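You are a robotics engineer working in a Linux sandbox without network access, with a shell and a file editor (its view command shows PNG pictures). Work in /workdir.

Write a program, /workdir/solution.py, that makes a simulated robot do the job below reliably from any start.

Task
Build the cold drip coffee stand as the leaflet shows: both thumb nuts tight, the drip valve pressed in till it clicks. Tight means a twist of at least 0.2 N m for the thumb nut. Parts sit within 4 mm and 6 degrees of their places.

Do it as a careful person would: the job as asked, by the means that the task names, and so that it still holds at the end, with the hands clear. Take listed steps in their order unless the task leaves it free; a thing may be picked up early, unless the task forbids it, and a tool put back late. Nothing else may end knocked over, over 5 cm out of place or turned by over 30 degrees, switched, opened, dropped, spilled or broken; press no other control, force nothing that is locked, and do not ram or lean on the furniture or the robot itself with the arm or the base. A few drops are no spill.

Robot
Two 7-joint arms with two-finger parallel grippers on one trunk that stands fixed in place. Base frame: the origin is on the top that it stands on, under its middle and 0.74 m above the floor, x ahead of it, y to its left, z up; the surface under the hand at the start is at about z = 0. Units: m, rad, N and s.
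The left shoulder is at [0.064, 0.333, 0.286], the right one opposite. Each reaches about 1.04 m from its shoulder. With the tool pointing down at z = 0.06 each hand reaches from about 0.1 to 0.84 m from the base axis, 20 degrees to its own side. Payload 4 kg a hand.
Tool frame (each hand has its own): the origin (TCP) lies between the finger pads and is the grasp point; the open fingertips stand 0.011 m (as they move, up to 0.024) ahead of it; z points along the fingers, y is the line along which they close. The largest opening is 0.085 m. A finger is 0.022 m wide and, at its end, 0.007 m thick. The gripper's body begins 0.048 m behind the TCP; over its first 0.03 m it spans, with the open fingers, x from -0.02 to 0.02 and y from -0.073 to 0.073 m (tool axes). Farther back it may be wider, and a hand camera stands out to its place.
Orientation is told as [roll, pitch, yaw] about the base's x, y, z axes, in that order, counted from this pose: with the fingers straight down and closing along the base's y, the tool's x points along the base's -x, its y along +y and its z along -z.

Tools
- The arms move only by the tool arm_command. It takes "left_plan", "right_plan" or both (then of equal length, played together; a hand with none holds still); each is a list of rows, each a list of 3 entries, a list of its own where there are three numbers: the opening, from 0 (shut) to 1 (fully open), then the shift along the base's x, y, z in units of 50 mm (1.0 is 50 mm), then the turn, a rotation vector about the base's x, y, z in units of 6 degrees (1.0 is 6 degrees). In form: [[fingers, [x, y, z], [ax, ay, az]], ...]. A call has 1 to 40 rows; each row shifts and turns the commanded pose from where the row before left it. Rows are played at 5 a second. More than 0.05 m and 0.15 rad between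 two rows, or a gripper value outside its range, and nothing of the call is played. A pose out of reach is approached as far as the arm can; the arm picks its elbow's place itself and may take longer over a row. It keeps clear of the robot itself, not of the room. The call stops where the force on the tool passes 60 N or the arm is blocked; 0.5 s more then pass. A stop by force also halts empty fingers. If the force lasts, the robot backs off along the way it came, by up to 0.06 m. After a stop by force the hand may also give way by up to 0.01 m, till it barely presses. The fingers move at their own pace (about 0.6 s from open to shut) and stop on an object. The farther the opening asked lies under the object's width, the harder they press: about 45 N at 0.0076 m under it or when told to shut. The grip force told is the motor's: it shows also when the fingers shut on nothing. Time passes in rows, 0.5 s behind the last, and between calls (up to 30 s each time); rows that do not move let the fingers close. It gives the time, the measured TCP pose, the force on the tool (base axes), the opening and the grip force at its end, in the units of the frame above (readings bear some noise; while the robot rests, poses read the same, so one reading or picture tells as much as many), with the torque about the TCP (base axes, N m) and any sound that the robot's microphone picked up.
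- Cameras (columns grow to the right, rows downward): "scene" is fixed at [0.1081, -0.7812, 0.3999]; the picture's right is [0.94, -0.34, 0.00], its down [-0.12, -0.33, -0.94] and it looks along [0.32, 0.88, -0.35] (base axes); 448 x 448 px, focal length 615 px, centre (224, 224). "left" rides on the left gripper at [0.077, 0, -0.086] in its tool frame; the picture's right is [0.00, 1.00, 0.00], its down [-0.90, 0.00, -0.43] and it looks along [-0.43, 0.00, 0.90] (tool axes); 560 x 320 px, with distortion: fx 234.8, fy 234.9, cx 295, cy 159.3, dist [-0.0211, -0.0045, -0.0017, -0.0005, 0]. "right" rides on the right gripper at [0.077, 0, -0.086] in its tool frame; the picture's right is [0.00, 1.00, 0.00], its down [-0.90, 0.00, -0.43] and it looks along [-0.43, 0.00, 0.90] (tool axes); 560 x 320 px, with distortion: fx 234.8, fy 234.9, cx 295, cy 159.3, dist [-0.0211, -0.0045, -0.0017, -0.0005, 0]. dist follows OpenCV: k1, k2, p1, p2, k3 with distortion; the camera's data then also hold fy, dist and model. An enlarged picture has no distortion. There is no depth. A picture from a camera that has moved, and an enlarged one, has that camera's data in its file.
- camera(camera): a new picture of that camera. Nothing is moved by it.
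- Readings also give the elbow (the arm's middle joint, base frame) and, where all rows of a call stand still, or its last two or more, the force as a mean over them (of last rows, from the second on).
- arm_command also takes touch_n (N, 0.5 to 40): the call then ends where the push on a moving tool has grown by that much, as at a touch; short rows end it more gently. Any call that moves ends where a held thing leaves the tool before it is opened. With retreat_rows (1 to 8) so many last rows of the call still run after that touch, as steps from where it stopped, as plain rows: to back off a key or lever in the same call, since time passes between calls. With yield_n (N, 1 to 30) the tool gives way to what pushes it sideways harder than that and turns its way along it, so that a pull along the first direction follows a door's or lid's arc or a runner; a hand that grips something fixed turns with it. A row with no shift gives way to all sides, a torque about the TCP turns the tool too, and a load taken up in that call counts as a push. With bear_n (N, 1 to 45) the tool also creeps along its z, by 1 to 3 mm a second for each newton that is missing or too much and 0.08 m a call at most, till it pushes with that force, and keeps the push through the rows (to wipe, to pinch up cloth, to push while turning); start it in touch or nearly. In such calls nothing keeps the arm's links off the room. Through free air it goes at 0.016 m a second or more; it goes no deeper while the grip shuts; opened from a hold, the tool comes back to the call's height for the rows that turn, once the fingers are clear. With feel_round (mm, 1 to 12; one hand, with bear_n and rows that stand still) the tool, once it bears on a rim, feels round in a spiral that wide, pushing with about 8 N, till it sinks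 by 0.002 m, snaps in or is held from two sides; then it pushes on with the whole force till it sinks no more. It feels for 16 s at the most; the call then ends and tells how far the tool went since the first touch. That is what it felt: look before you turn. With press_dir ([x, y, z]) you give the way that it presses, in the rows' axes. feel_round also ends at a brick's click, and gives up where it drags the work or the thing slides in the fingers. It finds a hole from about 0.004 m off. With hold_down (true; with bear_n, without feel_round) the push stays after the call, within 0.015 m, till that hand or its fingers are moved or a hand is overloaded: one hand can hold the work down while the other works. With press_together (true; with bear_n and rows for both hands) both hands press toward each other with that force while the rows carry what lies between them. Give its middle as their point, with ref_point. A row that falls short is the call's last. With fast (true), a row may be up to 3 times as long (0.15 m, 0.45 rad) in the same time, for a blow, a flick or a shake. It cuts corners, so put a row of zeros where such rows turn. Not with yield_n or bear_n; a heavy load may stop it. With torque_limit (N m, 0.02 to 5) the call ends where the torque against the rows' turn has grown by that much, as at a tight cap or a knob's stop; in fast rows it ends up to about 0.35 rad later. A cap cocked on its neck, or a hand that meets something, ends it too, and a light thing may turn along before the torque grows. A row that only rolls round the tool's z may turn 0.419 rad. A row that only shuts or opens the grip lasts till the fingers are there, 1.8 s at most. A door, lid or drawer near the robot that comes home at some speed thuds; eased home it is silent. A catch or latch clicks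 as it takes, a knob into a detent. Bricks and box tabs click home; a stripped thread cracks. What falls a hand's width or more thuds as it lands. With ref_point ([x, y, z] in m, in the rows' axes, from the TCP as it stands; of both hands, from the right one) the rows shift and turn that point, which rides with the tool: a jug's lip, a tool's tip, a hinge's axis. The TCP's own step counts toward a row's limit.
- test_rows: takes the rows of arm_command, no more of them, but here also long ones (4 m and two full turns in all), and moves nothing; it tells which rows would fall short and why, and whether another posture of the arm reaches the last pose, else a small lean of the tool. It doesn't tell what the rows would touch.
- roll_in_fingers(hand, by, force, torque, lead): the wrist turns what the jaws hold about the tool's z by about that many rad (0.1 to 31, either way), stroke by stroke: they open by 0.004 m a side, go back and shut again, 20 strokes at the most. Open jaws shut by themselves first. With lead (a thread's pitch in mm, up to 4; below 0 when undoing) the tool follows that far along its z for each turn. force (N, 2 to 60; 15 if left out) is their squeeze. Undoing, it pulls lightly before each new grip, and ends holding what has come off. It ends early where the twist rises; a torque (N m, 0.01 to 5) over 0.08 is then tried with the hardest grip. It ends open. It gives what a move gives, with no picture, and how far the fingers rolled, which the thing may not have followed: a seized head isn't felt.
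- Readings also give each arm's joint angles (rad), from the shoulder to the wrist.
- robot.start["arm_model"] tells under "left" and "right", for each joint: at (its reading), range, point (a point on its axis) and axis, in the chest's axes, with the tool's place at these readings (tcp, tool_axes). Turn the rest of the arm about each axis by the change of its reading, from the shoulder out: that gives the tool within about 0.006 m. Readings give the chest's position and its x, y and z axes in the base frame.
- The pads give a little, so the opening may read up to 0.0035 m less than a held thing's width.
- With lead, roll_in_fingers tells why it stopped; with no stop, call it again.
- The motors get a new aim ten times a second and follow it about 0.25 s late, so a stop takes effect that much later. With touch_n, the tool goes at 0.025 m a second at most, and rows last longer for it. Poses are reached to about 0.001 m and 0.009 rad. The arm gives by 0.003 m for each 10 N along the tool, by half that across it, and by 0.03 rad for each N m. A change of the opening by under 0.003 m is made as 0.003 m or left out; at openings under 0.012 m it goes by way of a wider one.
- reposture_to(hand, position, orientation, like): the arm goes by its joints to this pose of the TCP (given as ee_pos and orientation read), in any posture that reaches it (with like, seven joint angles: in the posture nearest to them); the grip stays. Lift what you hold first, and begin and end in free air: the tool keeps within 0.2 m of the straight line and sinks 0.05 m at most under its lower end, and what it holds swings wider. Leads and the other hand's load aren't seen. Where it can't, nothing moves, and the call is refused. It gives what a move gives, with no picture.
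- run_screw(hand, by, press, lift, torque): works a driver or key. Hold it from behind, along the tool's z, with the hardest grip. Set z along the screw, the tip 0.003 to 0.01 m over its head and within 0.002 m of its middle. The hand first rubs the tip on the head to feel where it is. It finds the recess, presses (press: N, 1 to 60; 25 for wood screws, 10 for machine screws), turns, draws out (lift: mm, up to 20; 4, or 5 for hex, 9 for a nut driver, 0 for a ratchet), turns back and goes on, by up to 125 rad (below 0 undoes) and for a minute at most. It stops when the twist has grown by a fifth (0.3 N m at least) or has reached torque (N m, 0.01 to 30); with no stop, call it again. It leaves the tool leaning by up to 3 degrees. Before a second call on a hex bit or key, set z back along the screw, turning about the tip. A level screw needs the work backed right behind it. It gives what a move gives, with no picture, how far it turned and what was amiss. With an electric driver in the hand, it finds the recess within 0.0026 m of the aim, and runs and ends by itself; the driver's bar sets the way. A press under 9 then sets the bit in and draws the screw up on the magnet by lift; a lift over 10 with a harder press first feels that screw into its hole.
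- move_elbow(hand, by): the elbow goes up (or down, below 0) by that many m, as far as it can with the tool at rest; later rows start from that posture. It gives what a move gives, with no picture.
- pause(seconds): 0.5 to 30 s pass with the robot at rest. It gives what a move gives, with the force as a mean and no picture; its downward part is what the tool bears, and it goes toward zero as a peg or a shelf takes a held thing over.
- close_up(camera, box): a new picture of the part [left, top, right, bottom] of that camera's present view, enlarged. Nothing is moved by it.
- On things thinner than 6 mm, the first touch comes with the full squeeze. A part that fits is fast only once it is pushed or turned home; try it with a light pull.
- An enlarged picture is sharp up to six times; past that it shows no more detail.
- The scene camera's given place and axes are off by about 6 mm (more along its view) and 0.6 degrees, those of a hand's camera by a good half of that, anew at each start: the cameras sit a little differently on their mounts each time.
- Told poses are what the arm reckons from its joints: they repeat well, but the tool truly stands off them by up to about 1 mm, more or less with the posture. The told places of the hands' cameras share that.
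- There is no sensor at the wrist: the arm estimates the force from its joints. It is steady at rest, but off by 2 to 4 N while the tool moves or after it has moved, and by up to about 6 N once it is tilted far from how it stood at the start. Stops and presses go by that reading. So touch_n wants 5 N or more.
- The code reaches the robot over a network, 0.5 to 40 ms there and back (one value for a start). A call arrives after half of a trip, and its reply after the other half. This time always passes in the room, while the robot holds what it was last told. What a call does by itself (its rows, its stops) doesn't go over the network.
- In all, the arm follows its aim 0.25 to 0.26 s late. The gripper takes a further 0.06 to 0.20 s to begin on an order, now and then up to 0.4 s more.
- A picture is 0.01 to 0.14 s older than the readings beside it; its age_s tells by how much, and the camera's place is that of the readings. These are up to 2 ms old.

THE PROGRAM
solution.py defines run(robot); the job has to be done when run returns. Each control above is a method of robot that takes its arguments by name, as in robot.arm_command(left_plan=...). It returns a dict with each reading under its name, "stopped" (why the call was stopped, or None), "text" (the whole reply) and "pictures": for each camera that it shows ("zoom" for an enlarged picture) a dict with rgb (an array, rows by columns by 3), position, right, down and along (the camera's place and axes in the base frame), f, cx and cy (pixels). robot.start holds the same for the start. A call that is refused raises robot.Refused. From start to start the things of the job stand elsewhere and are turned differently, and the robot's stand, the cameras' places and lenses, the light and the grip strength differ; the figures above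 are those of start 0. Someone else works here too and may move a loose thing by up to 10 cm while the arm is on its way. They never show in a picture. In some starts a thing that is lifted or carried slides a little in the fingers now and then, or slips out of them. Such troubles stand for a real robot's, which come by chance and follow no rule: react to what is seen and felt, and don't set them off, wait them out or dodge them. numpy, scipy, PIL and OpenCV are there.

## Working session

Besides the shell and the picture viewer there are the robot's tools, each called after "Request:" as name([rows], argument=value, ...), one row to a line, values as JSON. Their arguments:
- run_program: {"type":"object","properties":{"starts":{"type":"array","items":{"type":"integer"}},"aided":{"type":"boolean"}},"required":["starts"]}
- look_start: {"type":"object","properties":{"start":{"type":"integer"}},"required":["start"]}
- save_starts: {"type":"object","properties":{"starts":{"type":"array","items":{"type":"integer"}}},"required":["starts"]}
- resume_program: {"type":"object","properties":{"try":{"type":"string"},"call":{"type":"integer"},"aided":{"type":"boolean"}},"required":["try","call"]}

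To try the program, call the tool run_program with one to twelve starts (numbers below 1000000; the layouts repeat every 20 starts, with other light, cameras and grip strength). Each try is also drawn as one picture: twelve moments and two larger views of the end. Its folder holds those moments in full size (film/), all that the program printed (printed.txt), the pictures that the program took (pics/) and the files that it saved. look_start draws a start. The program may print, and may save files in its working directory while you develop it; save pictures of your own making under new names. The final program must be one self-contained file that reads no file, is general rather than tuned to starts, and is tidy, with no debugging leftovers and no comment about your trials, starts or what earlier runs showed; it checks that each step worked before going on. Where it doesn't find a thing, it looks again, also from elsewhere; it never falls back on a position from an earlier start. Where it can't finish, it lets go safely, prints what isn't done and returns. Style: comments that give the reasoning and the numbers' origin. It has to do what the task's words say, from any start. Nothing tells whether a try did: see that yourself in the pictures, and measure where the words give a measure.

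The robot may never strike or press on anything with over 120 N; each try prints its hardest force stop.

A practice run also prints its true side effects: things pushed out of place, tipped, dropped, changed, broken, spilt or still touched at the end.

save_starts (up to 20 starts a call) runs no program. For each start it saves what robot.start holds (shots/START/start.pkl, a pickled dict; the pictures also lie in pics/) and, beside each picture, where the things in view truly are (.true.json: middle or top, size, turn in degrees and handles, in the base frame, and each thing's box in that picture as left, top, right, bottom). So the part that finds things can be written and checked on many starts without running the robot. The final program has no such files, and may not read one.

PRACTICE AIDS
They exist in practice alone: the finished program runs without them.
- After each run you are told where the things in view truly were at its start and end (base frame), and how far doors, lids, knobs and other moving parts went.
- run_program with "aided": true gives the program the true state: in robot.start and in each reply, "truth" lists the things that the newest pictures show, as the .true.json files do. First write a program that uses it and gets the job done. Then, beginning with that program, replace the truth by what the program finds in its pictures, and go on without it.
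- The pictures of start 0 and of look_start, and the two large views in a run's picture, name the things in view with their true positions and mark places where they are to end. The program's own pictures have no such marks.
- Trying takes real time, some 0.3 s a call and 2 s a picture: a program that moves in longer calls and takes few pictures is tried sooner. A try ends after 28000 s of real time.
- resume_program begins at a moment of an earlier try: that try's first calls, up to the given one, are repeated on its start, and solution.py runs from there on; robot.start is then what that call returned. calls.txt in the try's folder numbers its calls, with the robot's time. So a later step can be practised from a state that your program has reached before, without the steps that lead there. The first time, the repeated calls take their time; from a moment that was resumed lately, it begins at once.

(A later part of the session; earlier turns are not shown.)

```bash
cd /workdir; cat > tmp/tab.py <<'E'
import json,pickle
S=set()
short={'coffee jug':'jug','cup lid':'clid','drip valve':'valve','grounds cup':'cup','long sleeve':'L','short sleeve':'S','stand base':'base','stand shelf':'shelf','steel filter':'filt','tank lid':'tlid','thumb nut':'nut','water tank':'tank'}
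for s in range(20):
    T={}
    for c in ['scene','left','right']:
        d=json.load(open(f'shots/{s}/pics/000_{c}.true.json'))
        for t in d['things']:
            T[(t['name'],tuple(t['centre']))]=t
    st=pickle.load(open(f'shots/{s}/start.pkl','rb'))
    print(s,len(T),'L',st['left_ee_pos'],'R',st['right_ee_pos'], st['arm_model']['left']['point'][0],st['arm_model']['right']['point'][0], 'sc',st['pictures']['scene']['position'])
    print('   ',' '.join(f"{short.get(k[0],k[0])}({k[1][0]:.2f},{k[1][1]:.2f}"+(f",{t['yaw']:.0f}" if 'stand' in k[0] else '')+')' for k,t in sorted(T.items())))
    n=set((t['name'],tuple(t['size']),tuple(t['foot_top_z'])) for t in T.values())
    if n-S and s: print('    sizes',n-S)
    S|=n
E
python3 tmp/tab.py; pip list 2>/dev/null; which gcc g++ cc
```

```text
0 16 L [0.4298, 0.3326, 0.2532] R [0.4557, -0.0607, 0.2799] [0.06, 0.33, -0.1283] [0.06, -0.33, -0.1283] sc [ 0.1081 -0.7812  0.3999]
    jug(0.46,0.13) clid(0.47,-0.28) valve(0.49,-0.02) cup(0.38,-0.00) L(0.59,0.40) L(0.59,0.45) S(0.59,0.30) S(0.59,0.35) base(0.18,0.12,-128) shelf(0.40,0.32,-70) shelf(0.48,0.35,-70) filt(0.34,0.19) tlid(0.29,-0.25) nut(0.29,0.39) nut(0.33,0.61) tank(0.45,-0.13)
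1 16 L [0.4354, 0.1481, 0.3547] R [0.4302, -0.1616, 0.3148] [0.06, 0.33, -0.1283] [0.06, -0.33, -0.1283] sc [ 0.1418 -0.8545  0.7078]
    jug(0.31,-0.28) clid(0.52,-0.40) valve(0.51,-0.11) cup(0.39,-0.08) L(0.49,0.24) L(0.49,0.19) S(0.49,0.14) S(0.49,0.09) base(0.29,0.04,-2) shelf(0.31,0.26,-84) shelf(0.40,0.27,-84) filt(0.51,-0.02) tlid(0.43,-0.38) nut(0.17,0.18) nut(0.62,0.30) tank(0.16,-0.19)
2 15 L [0.4598, 0.0052, 0.3594] R [0.4553, -0.4566, 0.3152] [0.06, 0.33, -0.1283] [0.06, -0.33, -0.1283] sc [-0.0567 -1.0948  1.0313]
    clid(0.35,-0.40) valve(0.36,-0.29) cup(0.24,-0.35) leaflet(0.62,-0.06) L(0.46,0.36) L(0.46,0.31) S(0.47,0.26) S(0.47,0.21) base(0.32,-0.06,-173) shelf(0.16,0.21,-99) filt(0.41,0.06) tlid(0.18,-0.47) nut(0.56,0.34) valve holder(0.36,-0.29) tank(0.38,-0.19)
    sizes {('leaflet', (0.42, 0.193, 0.265), (0.0, 0.265)), ('valve holder', (0.056, 0.056, 0.032), (0.0, 0.032))}
3 16 L [0.3952, 0.2349, 0.3055] R [0.3651, -0.0913, 0.3381] [0.06, 0.33, -0.1283] [0.06, -0.33, -0.1283] sc [-0.1997 -0.3829  0.8103]
    jug(0.32,0.11) clid(0.35,-0.29) valve(0.43,-0.12) cup(0.28,0.20) leaflet(0.64,0.17) L(0.44,0.44) L(0.45,0.40) S(0.46,0.35) S(0.47,0.30) base(0.20,-0.01,-174) shelf(0.24,0.39,-67) shelf(0.32,0.43,-67) filt(0.12,0.16) tlid(0.43,0.01) nut(0.46,0.21) tank(0.58,-0.15)
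4 16 L [0.4059, 0.216, 0.3202] R [0.4336, -0.1533, 0.3198] [0.06, 0.33, -0.1283] [0.06, -0.33, -0.1283] sc [ 0.0938 -0.9426  0.4826]
    jug(0.45,-0.21) clid(0.25,-0.28) valve(0.53,-0.17) cup(0.59,-0.42) L(0.50,0.29) L(0.51,0.24) S(0.52,0.20) S(0.52,0.15) base(0.30,0.05,128) shelf(0.20,0.27,-88) shelf(0.29,0.28,-88) filt(0.50,0.02) tlid(0.44,-0.35) nut(0.57,0.50) nut(0.62,0.29) tank(0.51,-0.09)
5 16 L [0.4204, 0.1854, 0.3331] R [0.4867, -0.2424, 0.2581] [0.06, 0.33, -0.1283] [0.06, -0.33, -0.1283] sc [-0.2508 -0.8393  1.0927]
    jug(0.13,-0.01) clid(0.05,-0.21) valve(0.38,-0.15) cup(0.21,-0.34) L(0.40,0.32) L(0.40,0.27) S(0.40,0.21) S(0.40,0.17) base(0.32,0.02,-27) shelf(0.16,0.31,-98) shelf(0.25,0.30,-98) filt(0.32,-0.28) tlid(0.47,-0.35) nut(0.50,0.34) nut(0.53,0.40) tank(0.19,-0.15)
6 16 L [0.4188, 0.19, 0.3005] R [0.4381, -0.1382, 0.3237] [0.06, 0.33, -0.1283] [0.06, -0.33, -0.1283] sc [-0.1425  1.2074  0.8624]
    jug(0.42,0.06) clid(0.19,-0.30) valve(0.43,-0.11) cup(0.24,-0.14) L(0.48,0.37) L(0.49,0.42) S(0.46,0.28) S(0.47,0.33) base(0.19,0.08,-73) shelf(0.25,0.36,-94) shelf(0.34,0.36,-94) filt(0.47,0.20) tlid(0.50,-0.30) nut(0.15,0.23) nut(0.49,0.54) tank(0.34,-0.21)
7 16 L [0.5177, 0.4601, 0.3236] R [0.375, -0.0281, 0.3443] [0.06, 0.33, -0.1283] [0.06, -0.33, -0.1283] sc [ 0.1678 -0.7988  0.4658]
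    jug(0.47,0.10) clid(0.20,-0.08) valve(0.44,-0.07) cup(0.47,-0.26) L(0.53,0.42) L(0.55,0.38) S(0.58,0.34) S(0.61,0.29) base(0.30,0.19,-177) shelf(0.35,0.39,-89) shelf(0.44,0.39,-89) filt(0.29,0.04) tlid(0.21,-0.26) nut(0.17,0.40) nut(0.51,0.51) tank(0.47,-0.16)
8 16 L [0.4313, 0.1599, 0.2674] R [0.4658, -0.2802, 0.3009] [0.06, 0.33, -0.1283] [0.06, -0.33, -0.1283] sc [-0.0105 -0.4385  0.9465]
    jug(0.33,-0.09) clid(0.15,-0.19) valve(0.51,-0.12) cup(0.33,-0.22) L(0.51,0.33) L(0.52,0.38) S(0.50,0.23) S(0.50,0.28) base(0.39,0.04,175) shelf(0.24,0.29,-125) shelf(0.32,0.23,-125) filt(0.42,-0.15) tlid(0.37,-0.41) nut(0.30,0.46) nut(0.41,0.36) tank(0.52,-0.24)
9 16 L [0.4227, 0.1815, 0.3269] R [0.4415, -0.1267, 0.281] [0.06, 0.33, -0.1283] [0.06, -0.33, -0.1283] sc [ 0.1218 -0.7451  0.6503]
    jug(0.48,-0.16) clid(0.41,-0.33) valve(0.39,-0.11) cup(0.28,-0.10) L(0.54,0.38) L(0.54,0.33) S(0.54,0.28) S(0.55,0.23) base(0.42,0.06,-144) shelf(0.35,0.29,-72) shelf(0.44,0.32,-72) filt(0.26,0.10) tlid(0.18,-0.19) nut(0.19,0.15) nut(0.42,0.44) tank(0.39,-0.23)
10 16 L [0.4497, 0.3044, 0.3288] R [0.4573, -0.0479, 0.2523] [0.06, 0.33, -0.1283] [0.06, -0.33, -0.1283] sc [-0.0904  0.0064  0.8046]
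    jug(0.24,-0.17) clid(0.56,-0.27) valve(0.48,-0.12) cup(0.45,-0.32) L(0.49,0.42) L(0.49,0.37) S(0.50,0.32) S(0.51,0.27) base(0.26,0.07,-111) shelf(0.21,0.32,-79) shelf(0.29,0.34,-79) filt(0.50,0.07) tlid(0.34,-0.13) nut(0.45,0.51) nut(0.57,0.30) tank(0.42,0.09)
11 16 L [0.4069, 0.4261, 0.3087] R [0.3753, -0.0239, 0.3169] [0.06, 0.33, -0.1283] [0.06, -0.33, -0.1283] sc [-0.1239  0.8843  1.1303]
    jug(0.41,0.10) clid(0.18,-0.04) valve(0.46,-0.10) cup(0.25,-0.32) L(0.43,0.40) L(0.43,0.45) S(0.43,0.30) S(0.43,0.35) base(0.20,0.15,-135) shelf(0.26,0.39,-87) shelf(0.34,0.40,-87) filt(0.45,0.20) tlid(0.39,-0.01) nut(0.14,0.43) nut(0.23,0.53) tank(0.37,-0.15)
12 16 L [0.4538, 0.4329, 0.3545] R [0.3763, 0.0119, 0.2831] [0.06, 0.33, -0.1283] [0.06, -0.33, -0.1283] sc [-0.2968 -0.3651  0.8511]
    jug(0.43,0.06) clid(0.34,-0.10) valve(0.43,-0.03) cup(0.18,-0.20) L(0.44,0.36) L(0.44,0.31) S(0.44,0.26) S(0.45,0.21) base(0.29,0.09,91) shelf(0.24,0.41,-87) shelf(0.33,0.41,-87) filt(0.28,-0.21) tlid(0.26,-0.30) nut(0.21,0.25) valve holder(0.43,-0.03) tank(0.11,0.08)
13 16 L [0.5511, 0.3783, 0.2885] R [0.3697, -0.0689, 0.3482] [0.06, 0.33, -0.1283] [0.06, -0.33, -0.1283] sc [ 0.1316 -0.6751  0.7504]
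    jug(0.41,0.24) clid(0.25,-0.18) valve(0.50,0.05) cup(0.15,-0.14) L(0.49,0.36) L(0.49,0.31) S(0.49,0.26) S(0.49,0.21) base(0.33,0.08,82) shelf(0.23,0.34,-87) shelf(0.32,0.34,-87) filt(0.44,-0.03) tlid(0.45,-0.33) nut(0.26,0.48) nut(0.57,0.32) tank(0.16,0.11)
14 16 L [0.4371, 0.1432, 0.3577] R [0.4833, -0.2491, 0.2715] [0.06, 0.33, -0.1283] [0.06, -0.33, -0.1283] sc [-0.4645 -0.69    1.093 ]
    jug(0.36,0.06) clid(0.43,-0.37) valve(0.33,-0.16) cup(0.18,-0.13) L(0.48,0.38) L(0.48,0.43) S(0.47,0.28) S(0.47,0.33) base(0.14,0.04,97) shelf(0.23,0.27,-116) shelf(0.31,0.23,-116) filt(0.45,0.04) tlid(0.18,-0.37) nut(0.29,0.45) nut(0.45,0.50) tank(0.47,-0.26)
15 16 L [0.3626, 0.1004, 0.359] R [0.4616, -0.2872, 0.3285] [0.06, 0.33, -0.1283] [0.06, -0.33, -0.1283] sc [0.0583 0.7397 0.9026]
    jug(0.47,0.03) clid(0.50,-0.44) valve(0.49,-0.12) cup(0.34,-0.18) L(0.50,0.27) L(0.52,0.32) S(0.48,0.17) S(0.49,0.22) base(0.35,0.00,-78) shelf(0.20,0.26,-90) shelf(0.29,0.26,-90) filt(0.20,0.02) tlid(0.53,-0.26) nut(0.33,0.41) nut(0.41,0.54) tank(0.32,-0.34)
16 16 L [0.4443, 0.1186, 0.2513] R [0.3653, -0.2797, 0.3556] [0.06, 0.33, -0.1283] [0.06, -0.33, -0.1283] sc [ 0.1342 -0.9625  0.6518]
    jug(0.45,-0.41) clid(0.38,-0.53) valve(0.43,-0.24) cup(0.32,-0.41) L(0.48,0.27) L(0.48,0.22) S(0.49,0.17) S(0.50,0.12) base(0.33,-0.04,16) shelf(0.20,0.18,-69) shelf(0.28,0.22,-69) filt(0.21,-0.19) tlid(0.53,-0.27) nut(0.39,0.31) nut(0.56,0.25) tank(0.28,-0.28)
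17 16 L [0.5063, 0.1973, 0.2658] R [0.4184, -0.1905, 0.3553] [0.06, 0.33, -0.1283] [0.06, -0.33, -0.1283] sc [-0.0748 -0.0611  1.4638]
    jug(0.45,0.03) clid(0.49,-0.27) valve(0.37,-0.15) cup(0.34,-0.24) L(0.49,0.22) L(0.49,0.27) S(0.48,0.12) S(0.48,0.17) base(0.17,0.01,101) shelf(0.24,0.31,-104) shelf(0.33,0.29,-104) filt(0.18,-0.15) tlid(0.23,-0.28) nut(0.20,0.46) nut(0.38,0.49) tank(0.34,-0.39)
18 16 L [0.4544, 0.2992, 0.3167] R [0.433, -0.1574, 0.281] [0.06, 0.33, -0.1283] [0.06, -0.33, -0.1283] sc [-0.1168  0.3808  0.924 ]
    jug(0.21,0.14) clid(0.18,-0.36) valve(0.40,-0.17) cup(0.39,-0.48) L(0.48,0.36) L(0.48,0.31) S(0.48,0.26) S(0.48,0.21) base(0.36,0.04,-99) shelf(0.27,0.29,-74) shelf(0.36,0.32,-74) filt(0.29,-0.14) tlid(0.45,-0.26) nut(0.50,0.14) nut(0.55,0.30) tank(0.51,-0.01)
19 16 L [0.4652, 0.3475, 0.3197] R [0.3722, -0.0557, 0.3248] [0.06, 0.33, -0.1283] [0.06, -0.33, -0.1283] sc [0.0463 0.7084 0.9153]
    jug(0.34,-0.12) clid(0.45,-0.17) valve(0.50,-0.05) cup(0.12,-0.02) L(0.49,0.38) L(0.49,0.43) S(0.48,0.28) S(0.48,0.33) base(0.39,0.14,-166) shelf(0.21,0.39,-100) shelf(0.30,0.37,-100) filt(0.53,-0.27) tlid(0.41,-0.01) nut(0.20,0.57) nut(0.56,0.44) tank(0.26,-0.30)which: no gcc in (/usr/local/sbin:/usr/local/bin:/usr/sbin:/usr/bin:/sbin:/bin)
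which: no g++ in (/usr/local/sbin:/usr/local/bin:/usr/sbin:/usr/bin:/sbin:/bin)
which: no cc in (/usr/local/sbin:/usr/local/bin:/usr/sbin:/usr/bin:/sbin:/bin)
```

```bash
cd /workdir; cat > lib0.py <<'E'
import numpy as np, cv2, pickle
from scipy.spatial.transform import Rotation as Rot
R0=np.diag([-1.,1.,-1.])
def rpy(o): return Rot.from_euler('xyz',o).as_matrix()@R0
class Bot:
    def __init__(s,robot):
        s.r=robot; s.last=robot.start; s.n=0
        s.p={h:np.array(s.last[h+'_ee_pos']) for h in('left','right')}
        s.R={h:rpy(s.last[h+'_orientation']) for h in('left','right')}
        s.g={h:min(1,s.last[h+'_gripper_width']/0.085) for h in('left','right')}
    def move(s,h,p=None,R=None,g=None,step=0.045,**kw):
        p=s.p[h] if p is None else np.array(p,float); R=s.R[h] if R is None else R
        if g is not None: s.g[h]=g
        d=p-s.p[h]; w=Rot.from_matrix(R@s.R[h].T).as_rotvec()
        n=int(max(1,np.ceil(np.linalg.norm(d)/step),np.ceil(np.linalg.norm(w)/0.14)))
        rows=[[float(s.g[h]),list(map(float,d/n/0.05)),list(map(float,np.degrees(w/n)/6))]]*n
        while rows:
            s.last=s.r.arm_command(**{h+'_plan':rows[:40]},**kw); rows=rows[40:]
            if s.last['stopped']: break
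        if s.last['stopped']:
            print('stopped',s.last['stopped']); s.p[h]=np.array(s.last[h+'_ee_pos']); s.R[h]=rpy(s.last[h+'_orientation'])
        else: s.p[h]=p; s.R[h]=R
        return s.last
E
cat lib0.py > solution.py; cat >> solution.py <<'E'
def run(robot):
    b=Bot(robot)
    b.move('left',[0.40,0.45,0.35])
    r=b.move('right',[0.44,0.05,0.33],rpy([0,-0.25,0]))
    print(r['text']); print(r.keys(), r['pictures'].keys())
    r=robot.camera(camera='right'); print(r['text']); print(r.keys())
    for i,(x,y) in enumerate([(x,y) for y in (0,100) for x in (120,230,340)]):
        r=robot.close_up(camera='right',box=[x,y,x+130,y+130])
        z=r['pictures']['zoom']; print({k:v for k,v in z.items() if k!='rgb'},z['rgb'].shape)
    print(r['text'])
    r=b.move('right',[0.44,0.05,0.33],rpy([0,-0.75,0]))
    r=robot.camera(camera='right')
    for i,(x,y) in enumerate([(x,y) for y in (0,100) for x in (120,230,340)]):
        r=robot.close_up(camera='right',box=[x,y,x+130,y+130])
E
```

```text
(no output)
```

Request:
run_program(starts=[0])

```text
start 0: the program ran to its end; ended at 4 s after 17 calls; force stops 0; side effects: none; picture: runs/003_start0/film.png
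truly, at the start (base frame, m): stand base middle [0.176, 0.121, 0.132], turned -128.0 degrees; long sleeve middle [0.587, 0.453, 0.07], turned -90.0 degrees; short sleeve middle [0.586, 0.353, 0.053], turned -90.0 degrees; stand shelf middle [0.395, 0.323, 0.017], turned -70.0 degrees; long sleeve middle [0.586, 0.403, 0.07], turned -90.0 degrees; short sleeve middle [0.586, 0.303, 0.053], turned -90.0 degrees; stand shelf middle [0.48, 0.353, 0.017], turned -70.0 degrees; coffee jug middle [0.462, 0.129, 0.046], turned 176.0 degrees; grounds cup middle [0.384, -0.002, 0.034], turned 121.0 degrees; water tank middle [0.445, -0.126, 0.051], turned 133.0 degrees; steel filter middle [0.345, 0.188, 0.023], turned 168.0 degrees; cup lid middle [0.465, -0.277, 0.008], turned 30.0 degrees; tank lid middle [0.294, -0.246, 0.008], turned -179.0 degrees; thumb nut middle [0.291, 0.389, 0.007], turned 1.0 degrees; thumb nut middle [0.33, 0.615, 0.007], turned 122.0 degrees; drip valve middle [0.488, -0.019, 0.066], turned -90.0 degrees
truly, at the end (base frame, m): stand base middle [0.176, 0.121, 0.132], turned -128.0 degrees; long sleeve middle [0.587, 0.453, 0.07], turned -90.0 degrees; short sleeve middle [0.586, 0.353, 0.053], turned -90.0 degrees; stand shelf middle [0.395, 0.323, 0.017], turned -70.0 degrees; long sleeve middle [0.586, 0.403, 0.07], turned -90.0 degrees; short sleeve middle [0.586, 0.303, 0.053], turned -90.0 degrees; stand shelf middle [0.48, 0.353, 0.017], turned -70.0 degrees; coffee jug middle [0.462, 0.129, 0.046], turned 176.0 degrees; grounds cup middle [0.384, -0.002, 0.034], turned 121.0 degrees; water tank middle [0.445, -0.126, 0.051], turned 133.0 degrees; steel filter middle [0.345, 0.188, 0.023], turned 168.0 degrees; cup lid middle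 [0.465, -0.277, 0.008], turned 30.0 degrees; tank lid middle [0.294, -0.246, 0.008], turned -179.0 degrees; thumb nut middle [0.291, 0.389, 0.007], turned 1.0 degrees; thumb nut middle [0.33, 0.615, 0.007], turned 122.0 degrees; drip valve middle [0.488, -0.019, 0.066], turned -90.0 degrees
2, -0.251, -0.002]
right_wrist_force: [-0.1, -0.2, -1.0]
right_ft_torque: [-0.12, -0.12, -0.06]
right_gripper_width: 0.0852
right_finger_force: 0.1
right_joint angles: [0.691, 0.456, -0.344, 1.253, 0.372, 1.332, 2.082]
right_elbow: [0.205, -0.218, 0.6649]
right joints allow a turn about the tool's z of: [6.109, -1.047]
chest position: [-0.0, 0.0001, 0.2858]
chest axes: [[1.0, 0.0, 0.0], [0.0, 1.0, 0.0], [0.0, 0.0, 1.0]]
dict_keys(['stopped', 'text', 'clock', 'left_ee_pos', 'left_orientation', 'left_wrist_force', 'left_ft_torque', 'left_gripper_width', 'left_finger_force', 'left_joint angles', 'left_elbow', 'right_ee_pos', 'right_orientation', 'right_wrist_force', 'right_ft_torque', 'right_gripper_width', 'right_finger_force', 'right_joint angles', 'right_elbow', "right joints allow a turn about the tool's z of", 'chest position', 'chest axes', 'pictures']) dict_keys([])
taken
dict_keys(['stopped', 'text', 'taken', 'pictures'])
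{'position': array([0.3431, 0.0514, 0.3939]), 'right': array([ 9.0e-04,  1.0e+00, -3.2e-03]), 'down': array([0.7678, 0.0014, 0.6406]), 'along': array([ 0.6406, -0.0029, -0.7678]), 'f': 559.6, 'cx': 547.1, 'cy': 387.9, 'age_s': 0.042} (318, 560, 3)
{'position': array([0.3431, 0.0513, 0.3939]), 'right': array([ 6.0e-04,  1.0e+00, -2.6e-03]), 'down': array([0.7675, 0.0013, 0.6409]), 'along': array([ 0.6409, -0.0023, -0.7675]), 'f': 568.6, 'cx': 279.7, 'cy': 389.0, 'age_s': 0.025} (318, 560, 3)
{'position': array([0.3431, 0.0512, 0.394 ]), 'right': array([ 6.0e-04,  1.0e+00, -2.1e-03]), 'down': array([0.7673, 0.001 , 0.6411]), 'along': array([ 0.6411, -0.0019, -0.7673]), 'f': 558.5, 'cx': 12.5, 'cy': 387.8, 'age_s': 0.042} (318, 560, 3)
{'position': array([0.3432, 0.051 , 0.394 ]), 'right': array([ 7.0e-04,  1.0e+00, -1.8e-03]), 'down': array([7.673e-01, 7.000e-04, 6.412e-01]), 'along': array([ 0.6412, -0.0018, -0.7673]), 'f': 566.2, 'cx': 548.6, 'cy': 144.1, 'age_s': 0.048} (318, 560, 3)
{'position': array([0.3433, 0.051 , 0.394 ]), 'right': array([ 7.0e-04,  1.0e+00, -1.7e-03]), 'down': array([7.673e-01, 6.000e-04, 6.412e-01]), 'along': array([ 0.6412, -0.0017, -0.7673]), 'f': 573.0, 'cx': 279.8, 'cy': 144.7, 'age_s': 0.045} (318, 560, 3)
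{'position': array([0.3434, 0.051 , 0.3939]), 'right': array([ 6.0e-04,  1.0e+00, -1.5e-03]), 'down': array([7.676e-01, 6.000e-04, 6.409e-01]), 'along': array([ 0.6409, -0.0015, -0.7676]), 'f': 565.4, 'cx': 11.0, 'cy': 144.1, 'age_s': 0.028} (318, 560, 3)
2.41 times; it has an f, cx and cy of its own
```

```bash
cd /workdir; ls runs/003_start0 runs/003_start0/pics; cat runs/003_start0/calls.txt; python3 -c "
import cv2,glob,numpy as np
f=sorted(glob.glob('runs/003_start0/pics/*.png'))
print(f)
"
```

```text
runs/003_start0:
calls.txt
film
film.png
pics
printed.txt
solution.py

runs/003_start0/pics:
000_left.json
000_left.png
000_right.json
000_right.png
000_scene.json
000_scene.png
003_right.json
003_right.png
004_zoom.json
004_zoom.png
005_zoom.json
005_zoom.png
006_zoom.json
006_zoom.png
007_zoom.json
007_zoom.png
008_zoom.json
008_zoom.png
009_zoom.json
009_zoom.png
011_right.json
011_right.png
012_zoom.json
012_zoom.png
013_zoom.json
013_zoom.png
014_zoom.json
014_zoom.png
015_zoom.json
015_zoom.png
016_zoom.json
016_zoom.png
017_zoom.json
017_zoom.png
1 1.4 s arm_command
2 2.5 s arm_command
3 2.5 s camera
4 2.6 s close_up
5 2.6 s close_up
6 2.7 s close_up
7 2.7 s close_up
8 2.7 s close_up
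9 2.8 s close_up
10 4.2 s arm_command
11 4.2 s camera
12 4.2 s close_up
13 4.3 s close_up
14 4.3 s close_up
15 4.4 s close_up
16 4.4 s close_up
17 4.5 s close_up
['runs/003_start0/pics/000_left.png', 'runs/003_start0/pics/000_right.png', 'runs/003_start0/pics/000_scene.png', 'runs/003_start0/pics/003_right.png', 'runs/003_start0/pics/004_zoom.png', 'runs/003_start0/pics/005_zoom.png', 'runs/003_start0/pics/006_zoom.png', 'runs/003_start0/pics/007_zoom.png', 'runs/003_start0/pics/008_zoom.png', 'runs/003_start0/pics/009_zoom.png', 'runs/003_start0/pics/011_right.png', 'runs/003_start0/pics/012_zoom.png', 'runs/003_start0/pics/013_zoom.png', 'runs/003_start0/pics/014_zoom.png', 'runs/003_start0/pics/015_zoom.png', 'runs/003_start0/pics/016_zoom.png', 'runs/003_start0/pics/017_zoom.png']
```

View /workdir/runs/003_start0/film.png

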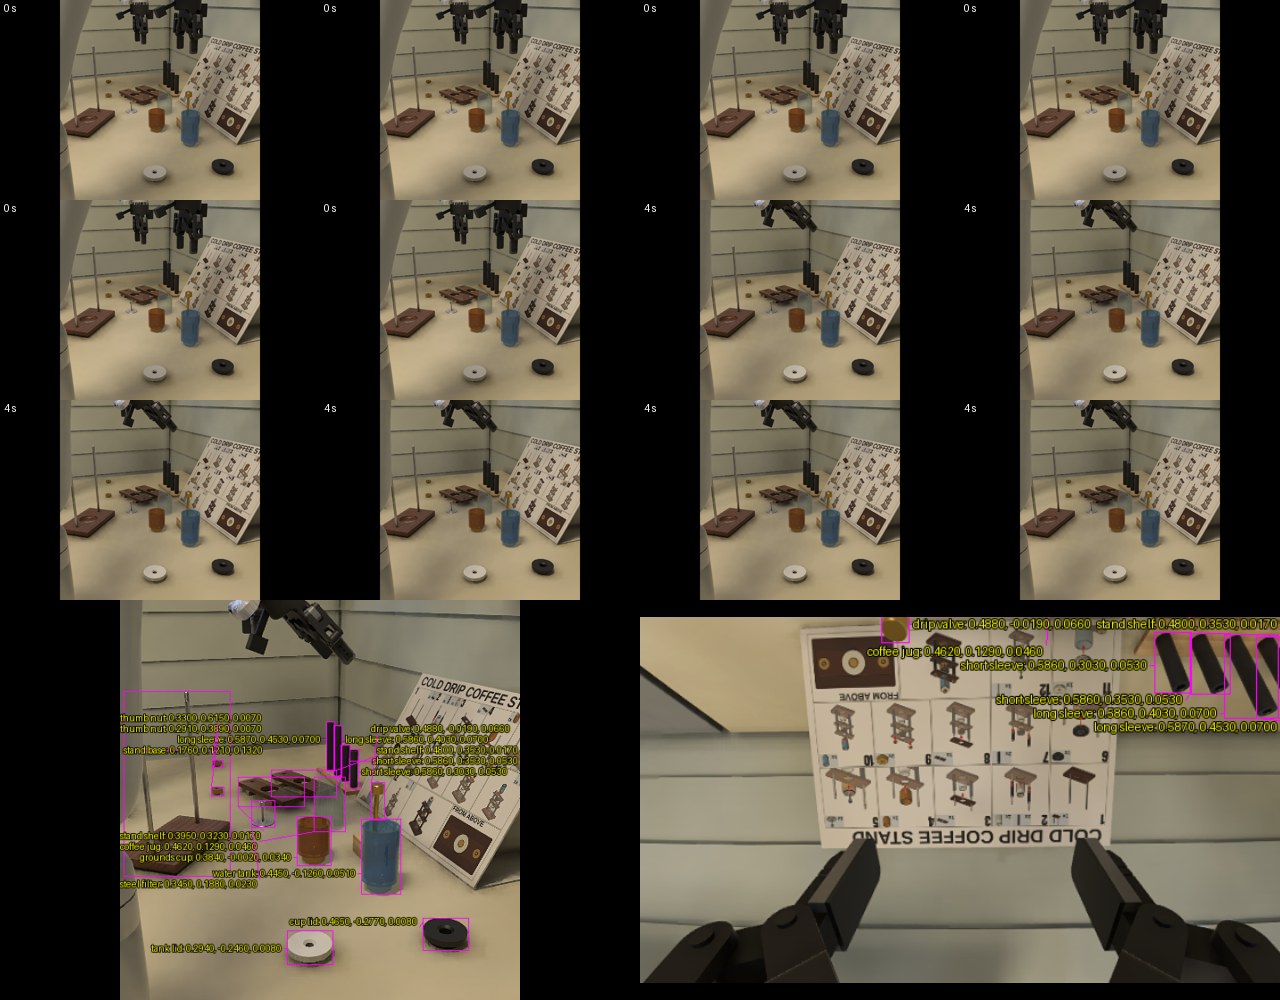

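```bash
cd /workdir; cat lib0.py > solution.py; cat >> solution.py <<'E'
def run(robot):
    b=Bot(robot)
    b.move('left',[0.40,0.45,0.35])
    r=b.move('right',[0.46,0.06,0.33],rpy([0,-0.45,0]))
    robot.pause(seconds=1)
    r=robot.camera(camera='right')
    Z=[]
    for y in range(10,250,50):
        for x in range(130,430,90):
            r=robot.close_up(camera='right',box=[x,y,x+100,y+57])
            Z.append(r['pictures']['zoom'])
    # mosaic
    F=1350; W,H=1900,1600; cx,cy=1000,900
    out=np.zeros((H,W,3),np.uint8)
    for z in Z:
        k=F/z['f']; M=np.array([[k,0,cx-k*z['cx']],[0,k,cy-k*z['cy']]])
        w=cv2.warpAffine(z['rgb'],M,(W,H),flags=cv2.INTER_CUBIC); m=cv2.warpAffine(np.ones(z['rgb'].shape[:2],np.uint8),M,(W,H),flags=cv2.INTER_NEAREST)
        m=cv2.erode(m,np.ones((5,5),np.uint8))
        out[m>0]=w[m>0]
    cv2.imwrite('leaflet.png',out[::-1,::-1,::-1])
E
```

```text
(no output)
```

Request:
run_program(starts=[0])

```text
start 0: the program ran to its end; ended at 5 s after 24 calls; force stops 0; side effects: none; picture: runs/004_start0/film.png
truly, at the start (base frame, m): stand base middle [0.176, 0.121, 0.132], turned -128.0 degrees; long sleeve middle [0.587, 0.453, 0.07], turned -90.0 degrees; short sleeve middle [0.586, 0.353, 0.053], turned -90.0 degrees; stand shelf middle [0.395, 0.323, 0.017], turned -70.0 degrees; long sleeve middle [0.586, 0.403, 0.07], turned -90.0 degrees; short sleeve middle [0.586, 0.303, 0.053], turned -90.0 degrees; stand shelf middle [0.48, 0.353, 0.017], turned -70.0 degrees; coffee jug middle [0.462, 0.129, 0.046], turned 176.0 degrees; grounds cup middle [0.384, -0.002, 0.034], turned 121.0 degrees; water tank middle [0.445, -0.126, 0.051], turned 133.0 degrees; steel filter middle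 [0.345, 0.188, 0.023], turned 168.0 degrees; cup lid middle [0.465, -0.277, 0.008], turned 30.0 degrees; tank lid middle [0.294, -0.246, 0.008], turned -179.0 degrees; thumb nut middle [0.291, 0.389, 0.007], turned 1.0 degrees; thumb nut middle [0.33, 0.615, 0.007], turned 122.0 degrees; drip valve middle [0.488, -0.019, 0.066], turned -90.0 degrees
truly, at the end (base frame, m): stand base middle [0.176, 0.121, 0.132], turned -128.0 degrees; long sleeve middle [0.587, 0.453, 0.07], turned -90.0 degrees; short sleeve middle [0.586, 0.353, 0.053], turned -90.0 degrees; stand shelf middle [0.395, 0.323, 0.017], turned -70.0 degrees; long sleeve middle [0.586, 0.403, 0.07], turned -90.0 degrees; short sleeve middle [0.586, 0.303, 0.053], turned -90.0 degrees; stand shelf middle [0.48, 0.353, 0.017], turned -70.0 degrees; coffee jug middle [0.462, 0.129, 0.046], turned 176.0 degrees; grounds cup middle [0.384, -0.002, 0.034], turned 121.0 degrees; water tank middle [0.445, -0.126, 0.051], turned 133.0 degrees; steel filter middle [0.345, 0.188, 0.023], turned 168.0 degrees; cup lid middle [0.465, -0.277, 0.008], turned 30.0 degrees; tank lid middle [0.294, -0.246, 0.008], turned -179.0 degrees; thumb nut middle [0.291, 0.389, 0.007], turned 1.0 degrees; thumb nut middle [0.33, 0.615, 0.007], turned 122.0 degrees; drip valve middle [0.488, -0.019, 0.066], turned -90.0 degrees
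```

```bash
cd /workdir; find . -name leaflet.png
```

```text
./runs/004_start0/leaflet.png
```

View /workdir/runs/004_start0/leaflet.png

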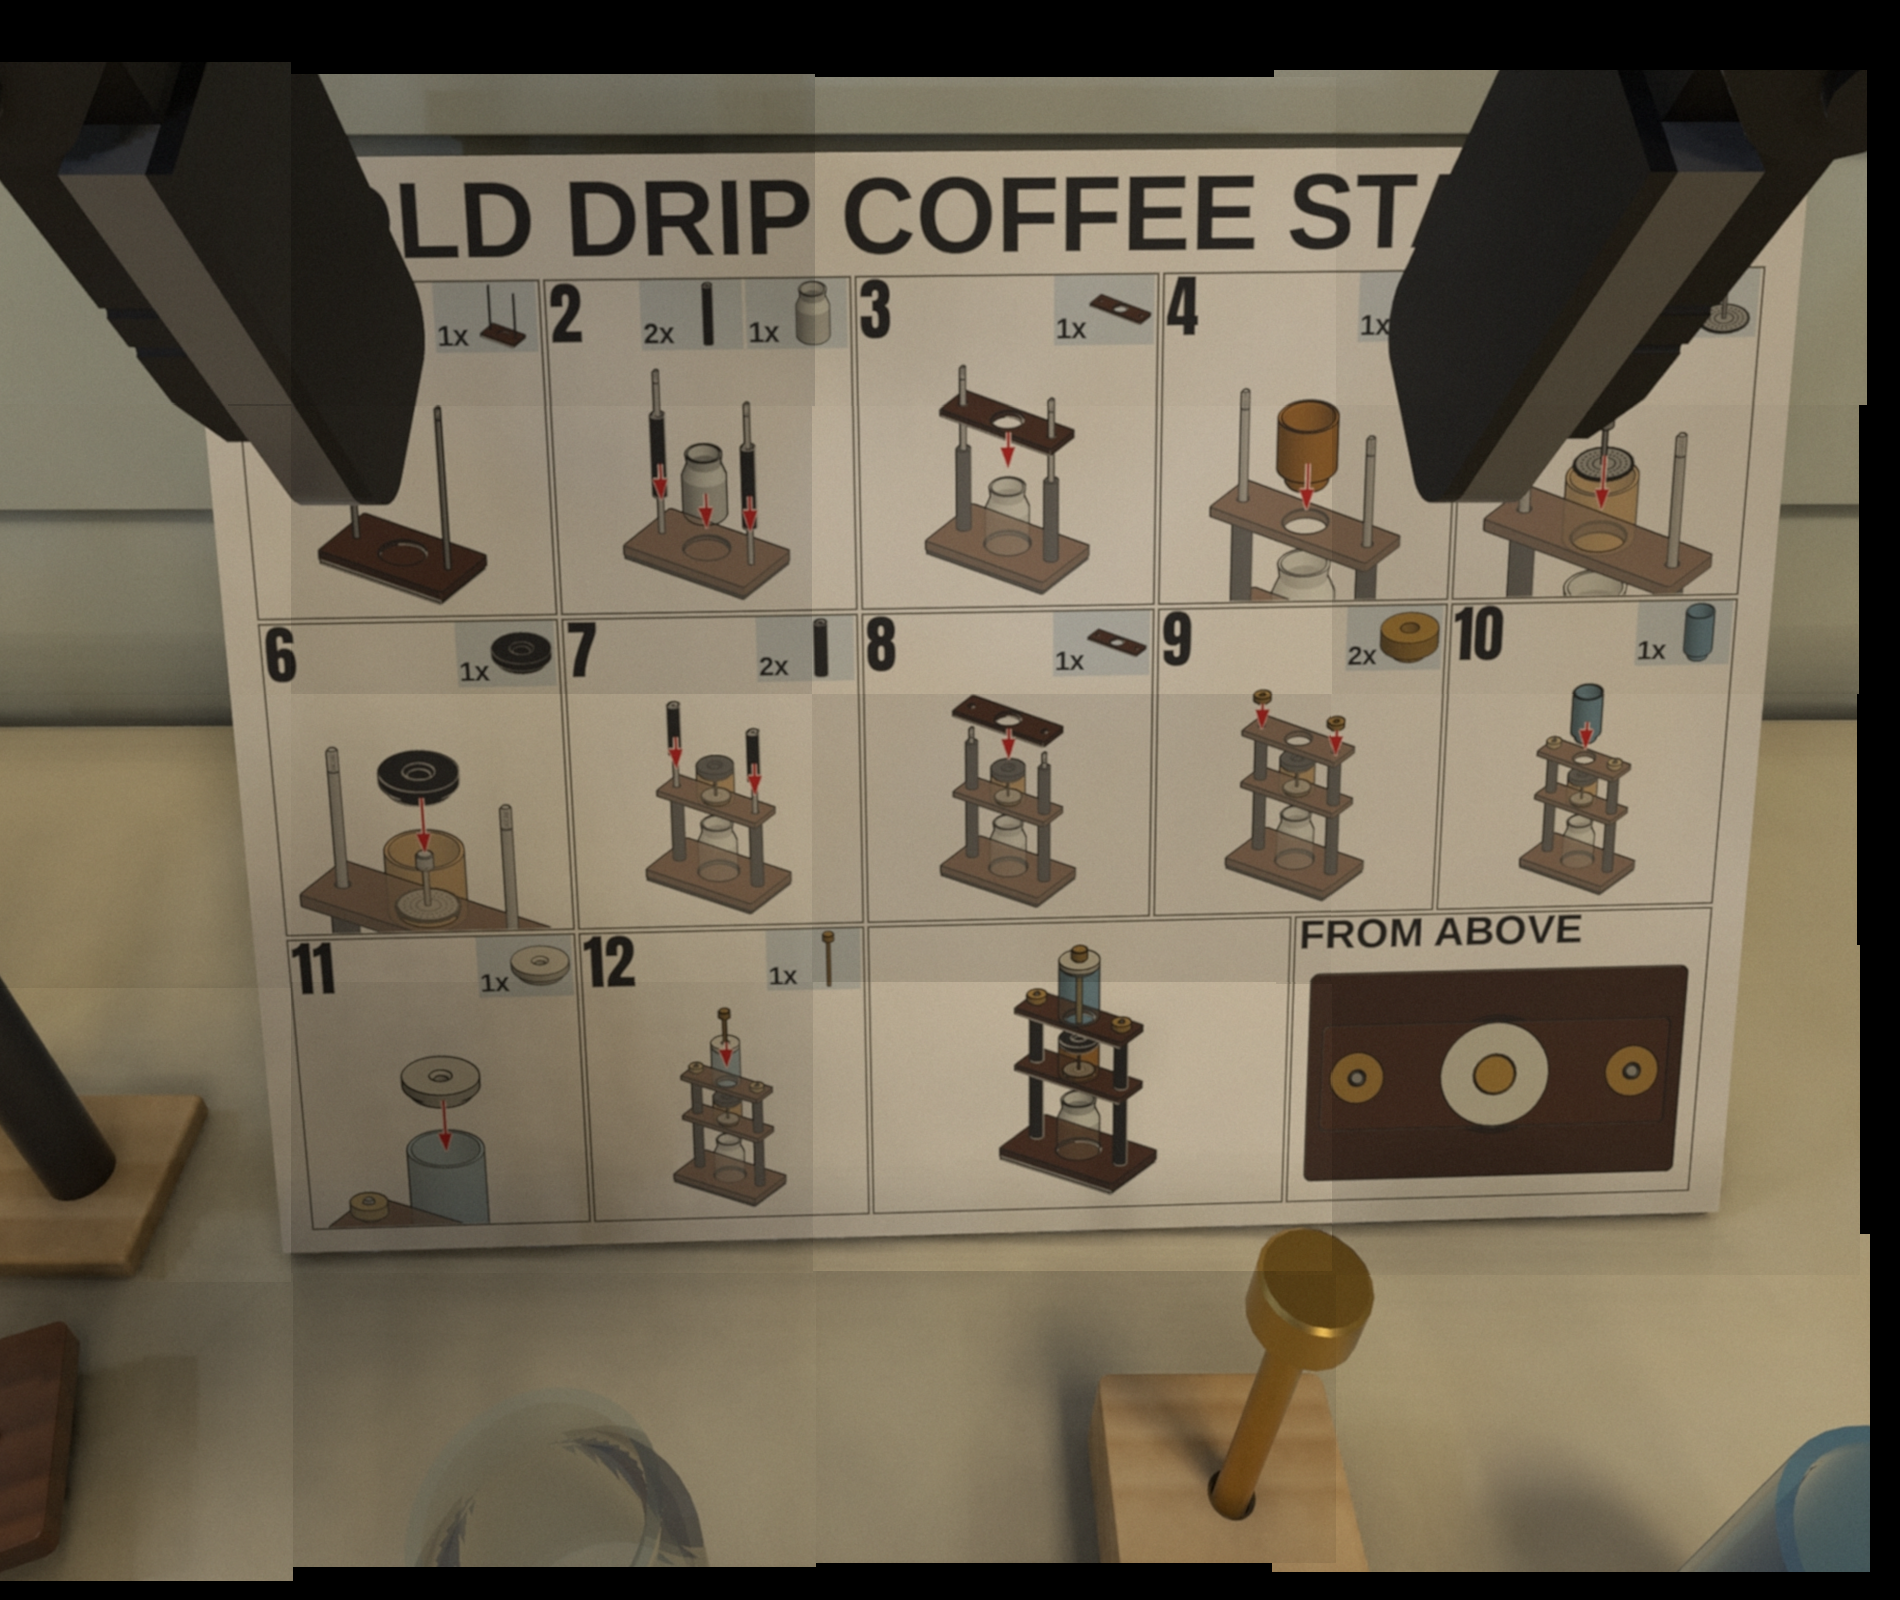

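```bash
cd /workdir; cat lib0.py > solution.py; cat >> solution.py <<'E'
def proj(p,X):
    d=np.array(X)-p['position']; z=d@p['along']
    return p['cx']+p['f']*(d@p['right'])/z, p['cy']+p['f']*(d@p['down'])/z
def run(robot):
    b=Bot(robot)
    sc=robot.start['pictures']['scene']
    def zoom(X,w):
        u,v=proj(sc,X); u=min(max(u,w/2),448-w/2); v=min(max(v,w/2),448-w/2)
        return robot.close_up(camera='scene',box=[int(u-w/2),int(v-w/2),int(u+w/2),int(v+w/2)])
    zoom([0.445,-0.126,0.051],100)
    zoom([0.384,-0.002,0.034],75)
    zoom([0.294,-0.246,0.008],75)
    zoom([0.465,-0.277,0.008],75)
    zoom([0.345,0.188,0.023],75)
    zoom([0.462,0.129,0.046],75)
    zoom([0.176,0.121,0.01],130)
    zoom([0.22,0.176,0.24],75)
    zoom([0.488,-0.019,0.1],75)
    b.move('left',[0.45,0.45,0.4])
    b.move('right',[0.36,-0.15,0.14],rpy([0,0,-0.345]))
    robot.pause(seconds=1)
    robot.camera(camera='scene')
    zoom([0.34,-0.15,0.22],220)
    zoom([0.34,-0.15,0.32],220)
    b.move('right',[0.36,-0.15,0.14],rpy([0,0,-0.345+1.5708]))
    robot.pause(seconds=1)
    zoom([0.36,-0.15,0.22],220)
    b.move('right',g=0.22)
    robot.pause(seconds=1)
    zoom([0.36,-0.15,0.22],220)
    b.move('right',g=0.66)
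    robot.pause(seconds=1)
    zoom([0.36,-0.15,0.22],220)
E
```

```text
(no output)
```

Request:
run_program(starts=[0])

```text
start 0: the program ran to its end; ended at 16 s after 24 calls; force stops 0; side effects: none; picture: runs/005_start0/film.png
truly, at the start (base frame, m): stand base middle [0.176, 0.121, 0.132], turned -128.0 degrees; long sleeve middle [0.587, 0.453, 0.07], turned -90.0 degrees; short sleeve middle [0.586, 0.353, 0.053], turned -90.0 degrees; stand shelf middle [0.395, 0.323, 0.017], turned -70.0 degrees; long sleeve middle [0.586, 0.403, 0.07], turned -90.0 degrees; short sleeve middle [0.586, 0.303, 0.053], turned -90.0 degrees; stand shelf middle [0.48, 0.353, 0.017], turned -70.0 degrees; coffee jug middle [0.462, 0.129, 0.046], turned 176.0 degrees; grounds cup middle [0.384, -0.002, 0.034], turned 121.0 degrees; water tank middle [0.445, -0.126, 0.051], turned 133.0 degrees; steel filter middle [0.345, 0.188, 0.023], turned 168.0 degrees; cup lid middle [0.465, -0.277, 0.008], turned 30.0 degrees; tank lid middle [0.294, -0.246, 0.008], turned -179.0 degrees; thumb nut middle [0.291, 0.389, 0.007], turned 1.0 degrees; thumb nut middle [0.33, 0.615, 0.007], turned 122.0 degrees; drip valve middle [0.488, -0.019, 0.066], turned -90.0 degrees
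truly, at the end (base frame, m): stand base middle [0.176, 0.121, 0.132], turned -128.0 degrees; long sleeve middle [0.587, 0.453, 0.07], turned -90.0 degrees; short sleeve middle [0.586, 0.353, 0.053], turned -90.0 degrees; stand shelf middle [0.395, 0.323, 0.017], turned -70.0 degrees; long sleeve middle [0.586, 0.403, 0.07], turned -90.0 degrees; short sleeve middle [0.586, 0.303, 0.053], turned -90.0 degrees; stand shelf middle [0.48, 0.353, 0.017], turned -70.0 degrees; coffee jug middle [0.462, 0.129, 0.046], turned 176.0 degrees; grounds cup middle [0.384, -0.002, 0.034], turned 121.0 degrees; water tank middle [0.445, -0.126, 0.051], turned 133.0 degrees; steel filter middle [0.345, 0.188, 0.023], turned 168.0 degrees; cup lid middle [0.465, -0.277, 0.008], turned 30.0 degrees; tank lid middle [0.294, -0.246, 0.008], turned -179.0 degrees; thumb nut middle [0.291, 0.389, 0.007], turned 1.0 degrees; thumb nut middle [0.33, 0.615, 0.007], turned 122.0 degrees; drip valve middle [0.488, -0.019, 0.066], turned -90.0 degrees
```

```bash
cd /workdir; cat > mont.py <<'E'
import sys,cv2,numpy as np,glob
def mont(files,out,cols=3,scale=1.0,gain=1.0,label=True):
    ims=[cv2.imread(f) if isinstance(f,str) else f for f in files]
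    if scale!=1: ims=[cv2.resize(i,None,fx=scale,fy=scale,interpolation=cv2.INTER_AREA if scale<1 else cv2.INTER_CUBIC) for i in ims]
    h=max(i.shape[0] for i in ims); w=max(i.shape[1] for i in ims)
    rows=(len(ims)+cols-1)//cols
    o=np.zeros((rows*h,cols*w,3),np.uint8)
    for k,i in enumerate(ims):
        i=np.clip(i*gain,0,255).astype(np.uint8)
        if label and isinstance(files[k],str): cv2.putText(i,files[k].split('/')[-1][:-4],(3,14),0,0.5,(0,0,255),1)
        o[k//cols*h:k//cols*h+i.shape[0],k%cols*w:k%cols*w+i.shape[1]]=i
    cv2.imwrite(out,o)
if __name__=='__main__':
    cols=int(sys.argv[1]); sc=float(sys.argv[2]); mont(sys.argv[3:],'tmp/m.png',cols,sc)
E
python3 -c "
from mont import *
f=sorted(glob.glob('runs/005_start0/pics/*zoom.png'))
mont(f[:9],'tmp/m.png',3,gain=1.3); mont(f[9:],'tmp/m2.png',3,gain=2.0)
"
```

```text
(no output)
```

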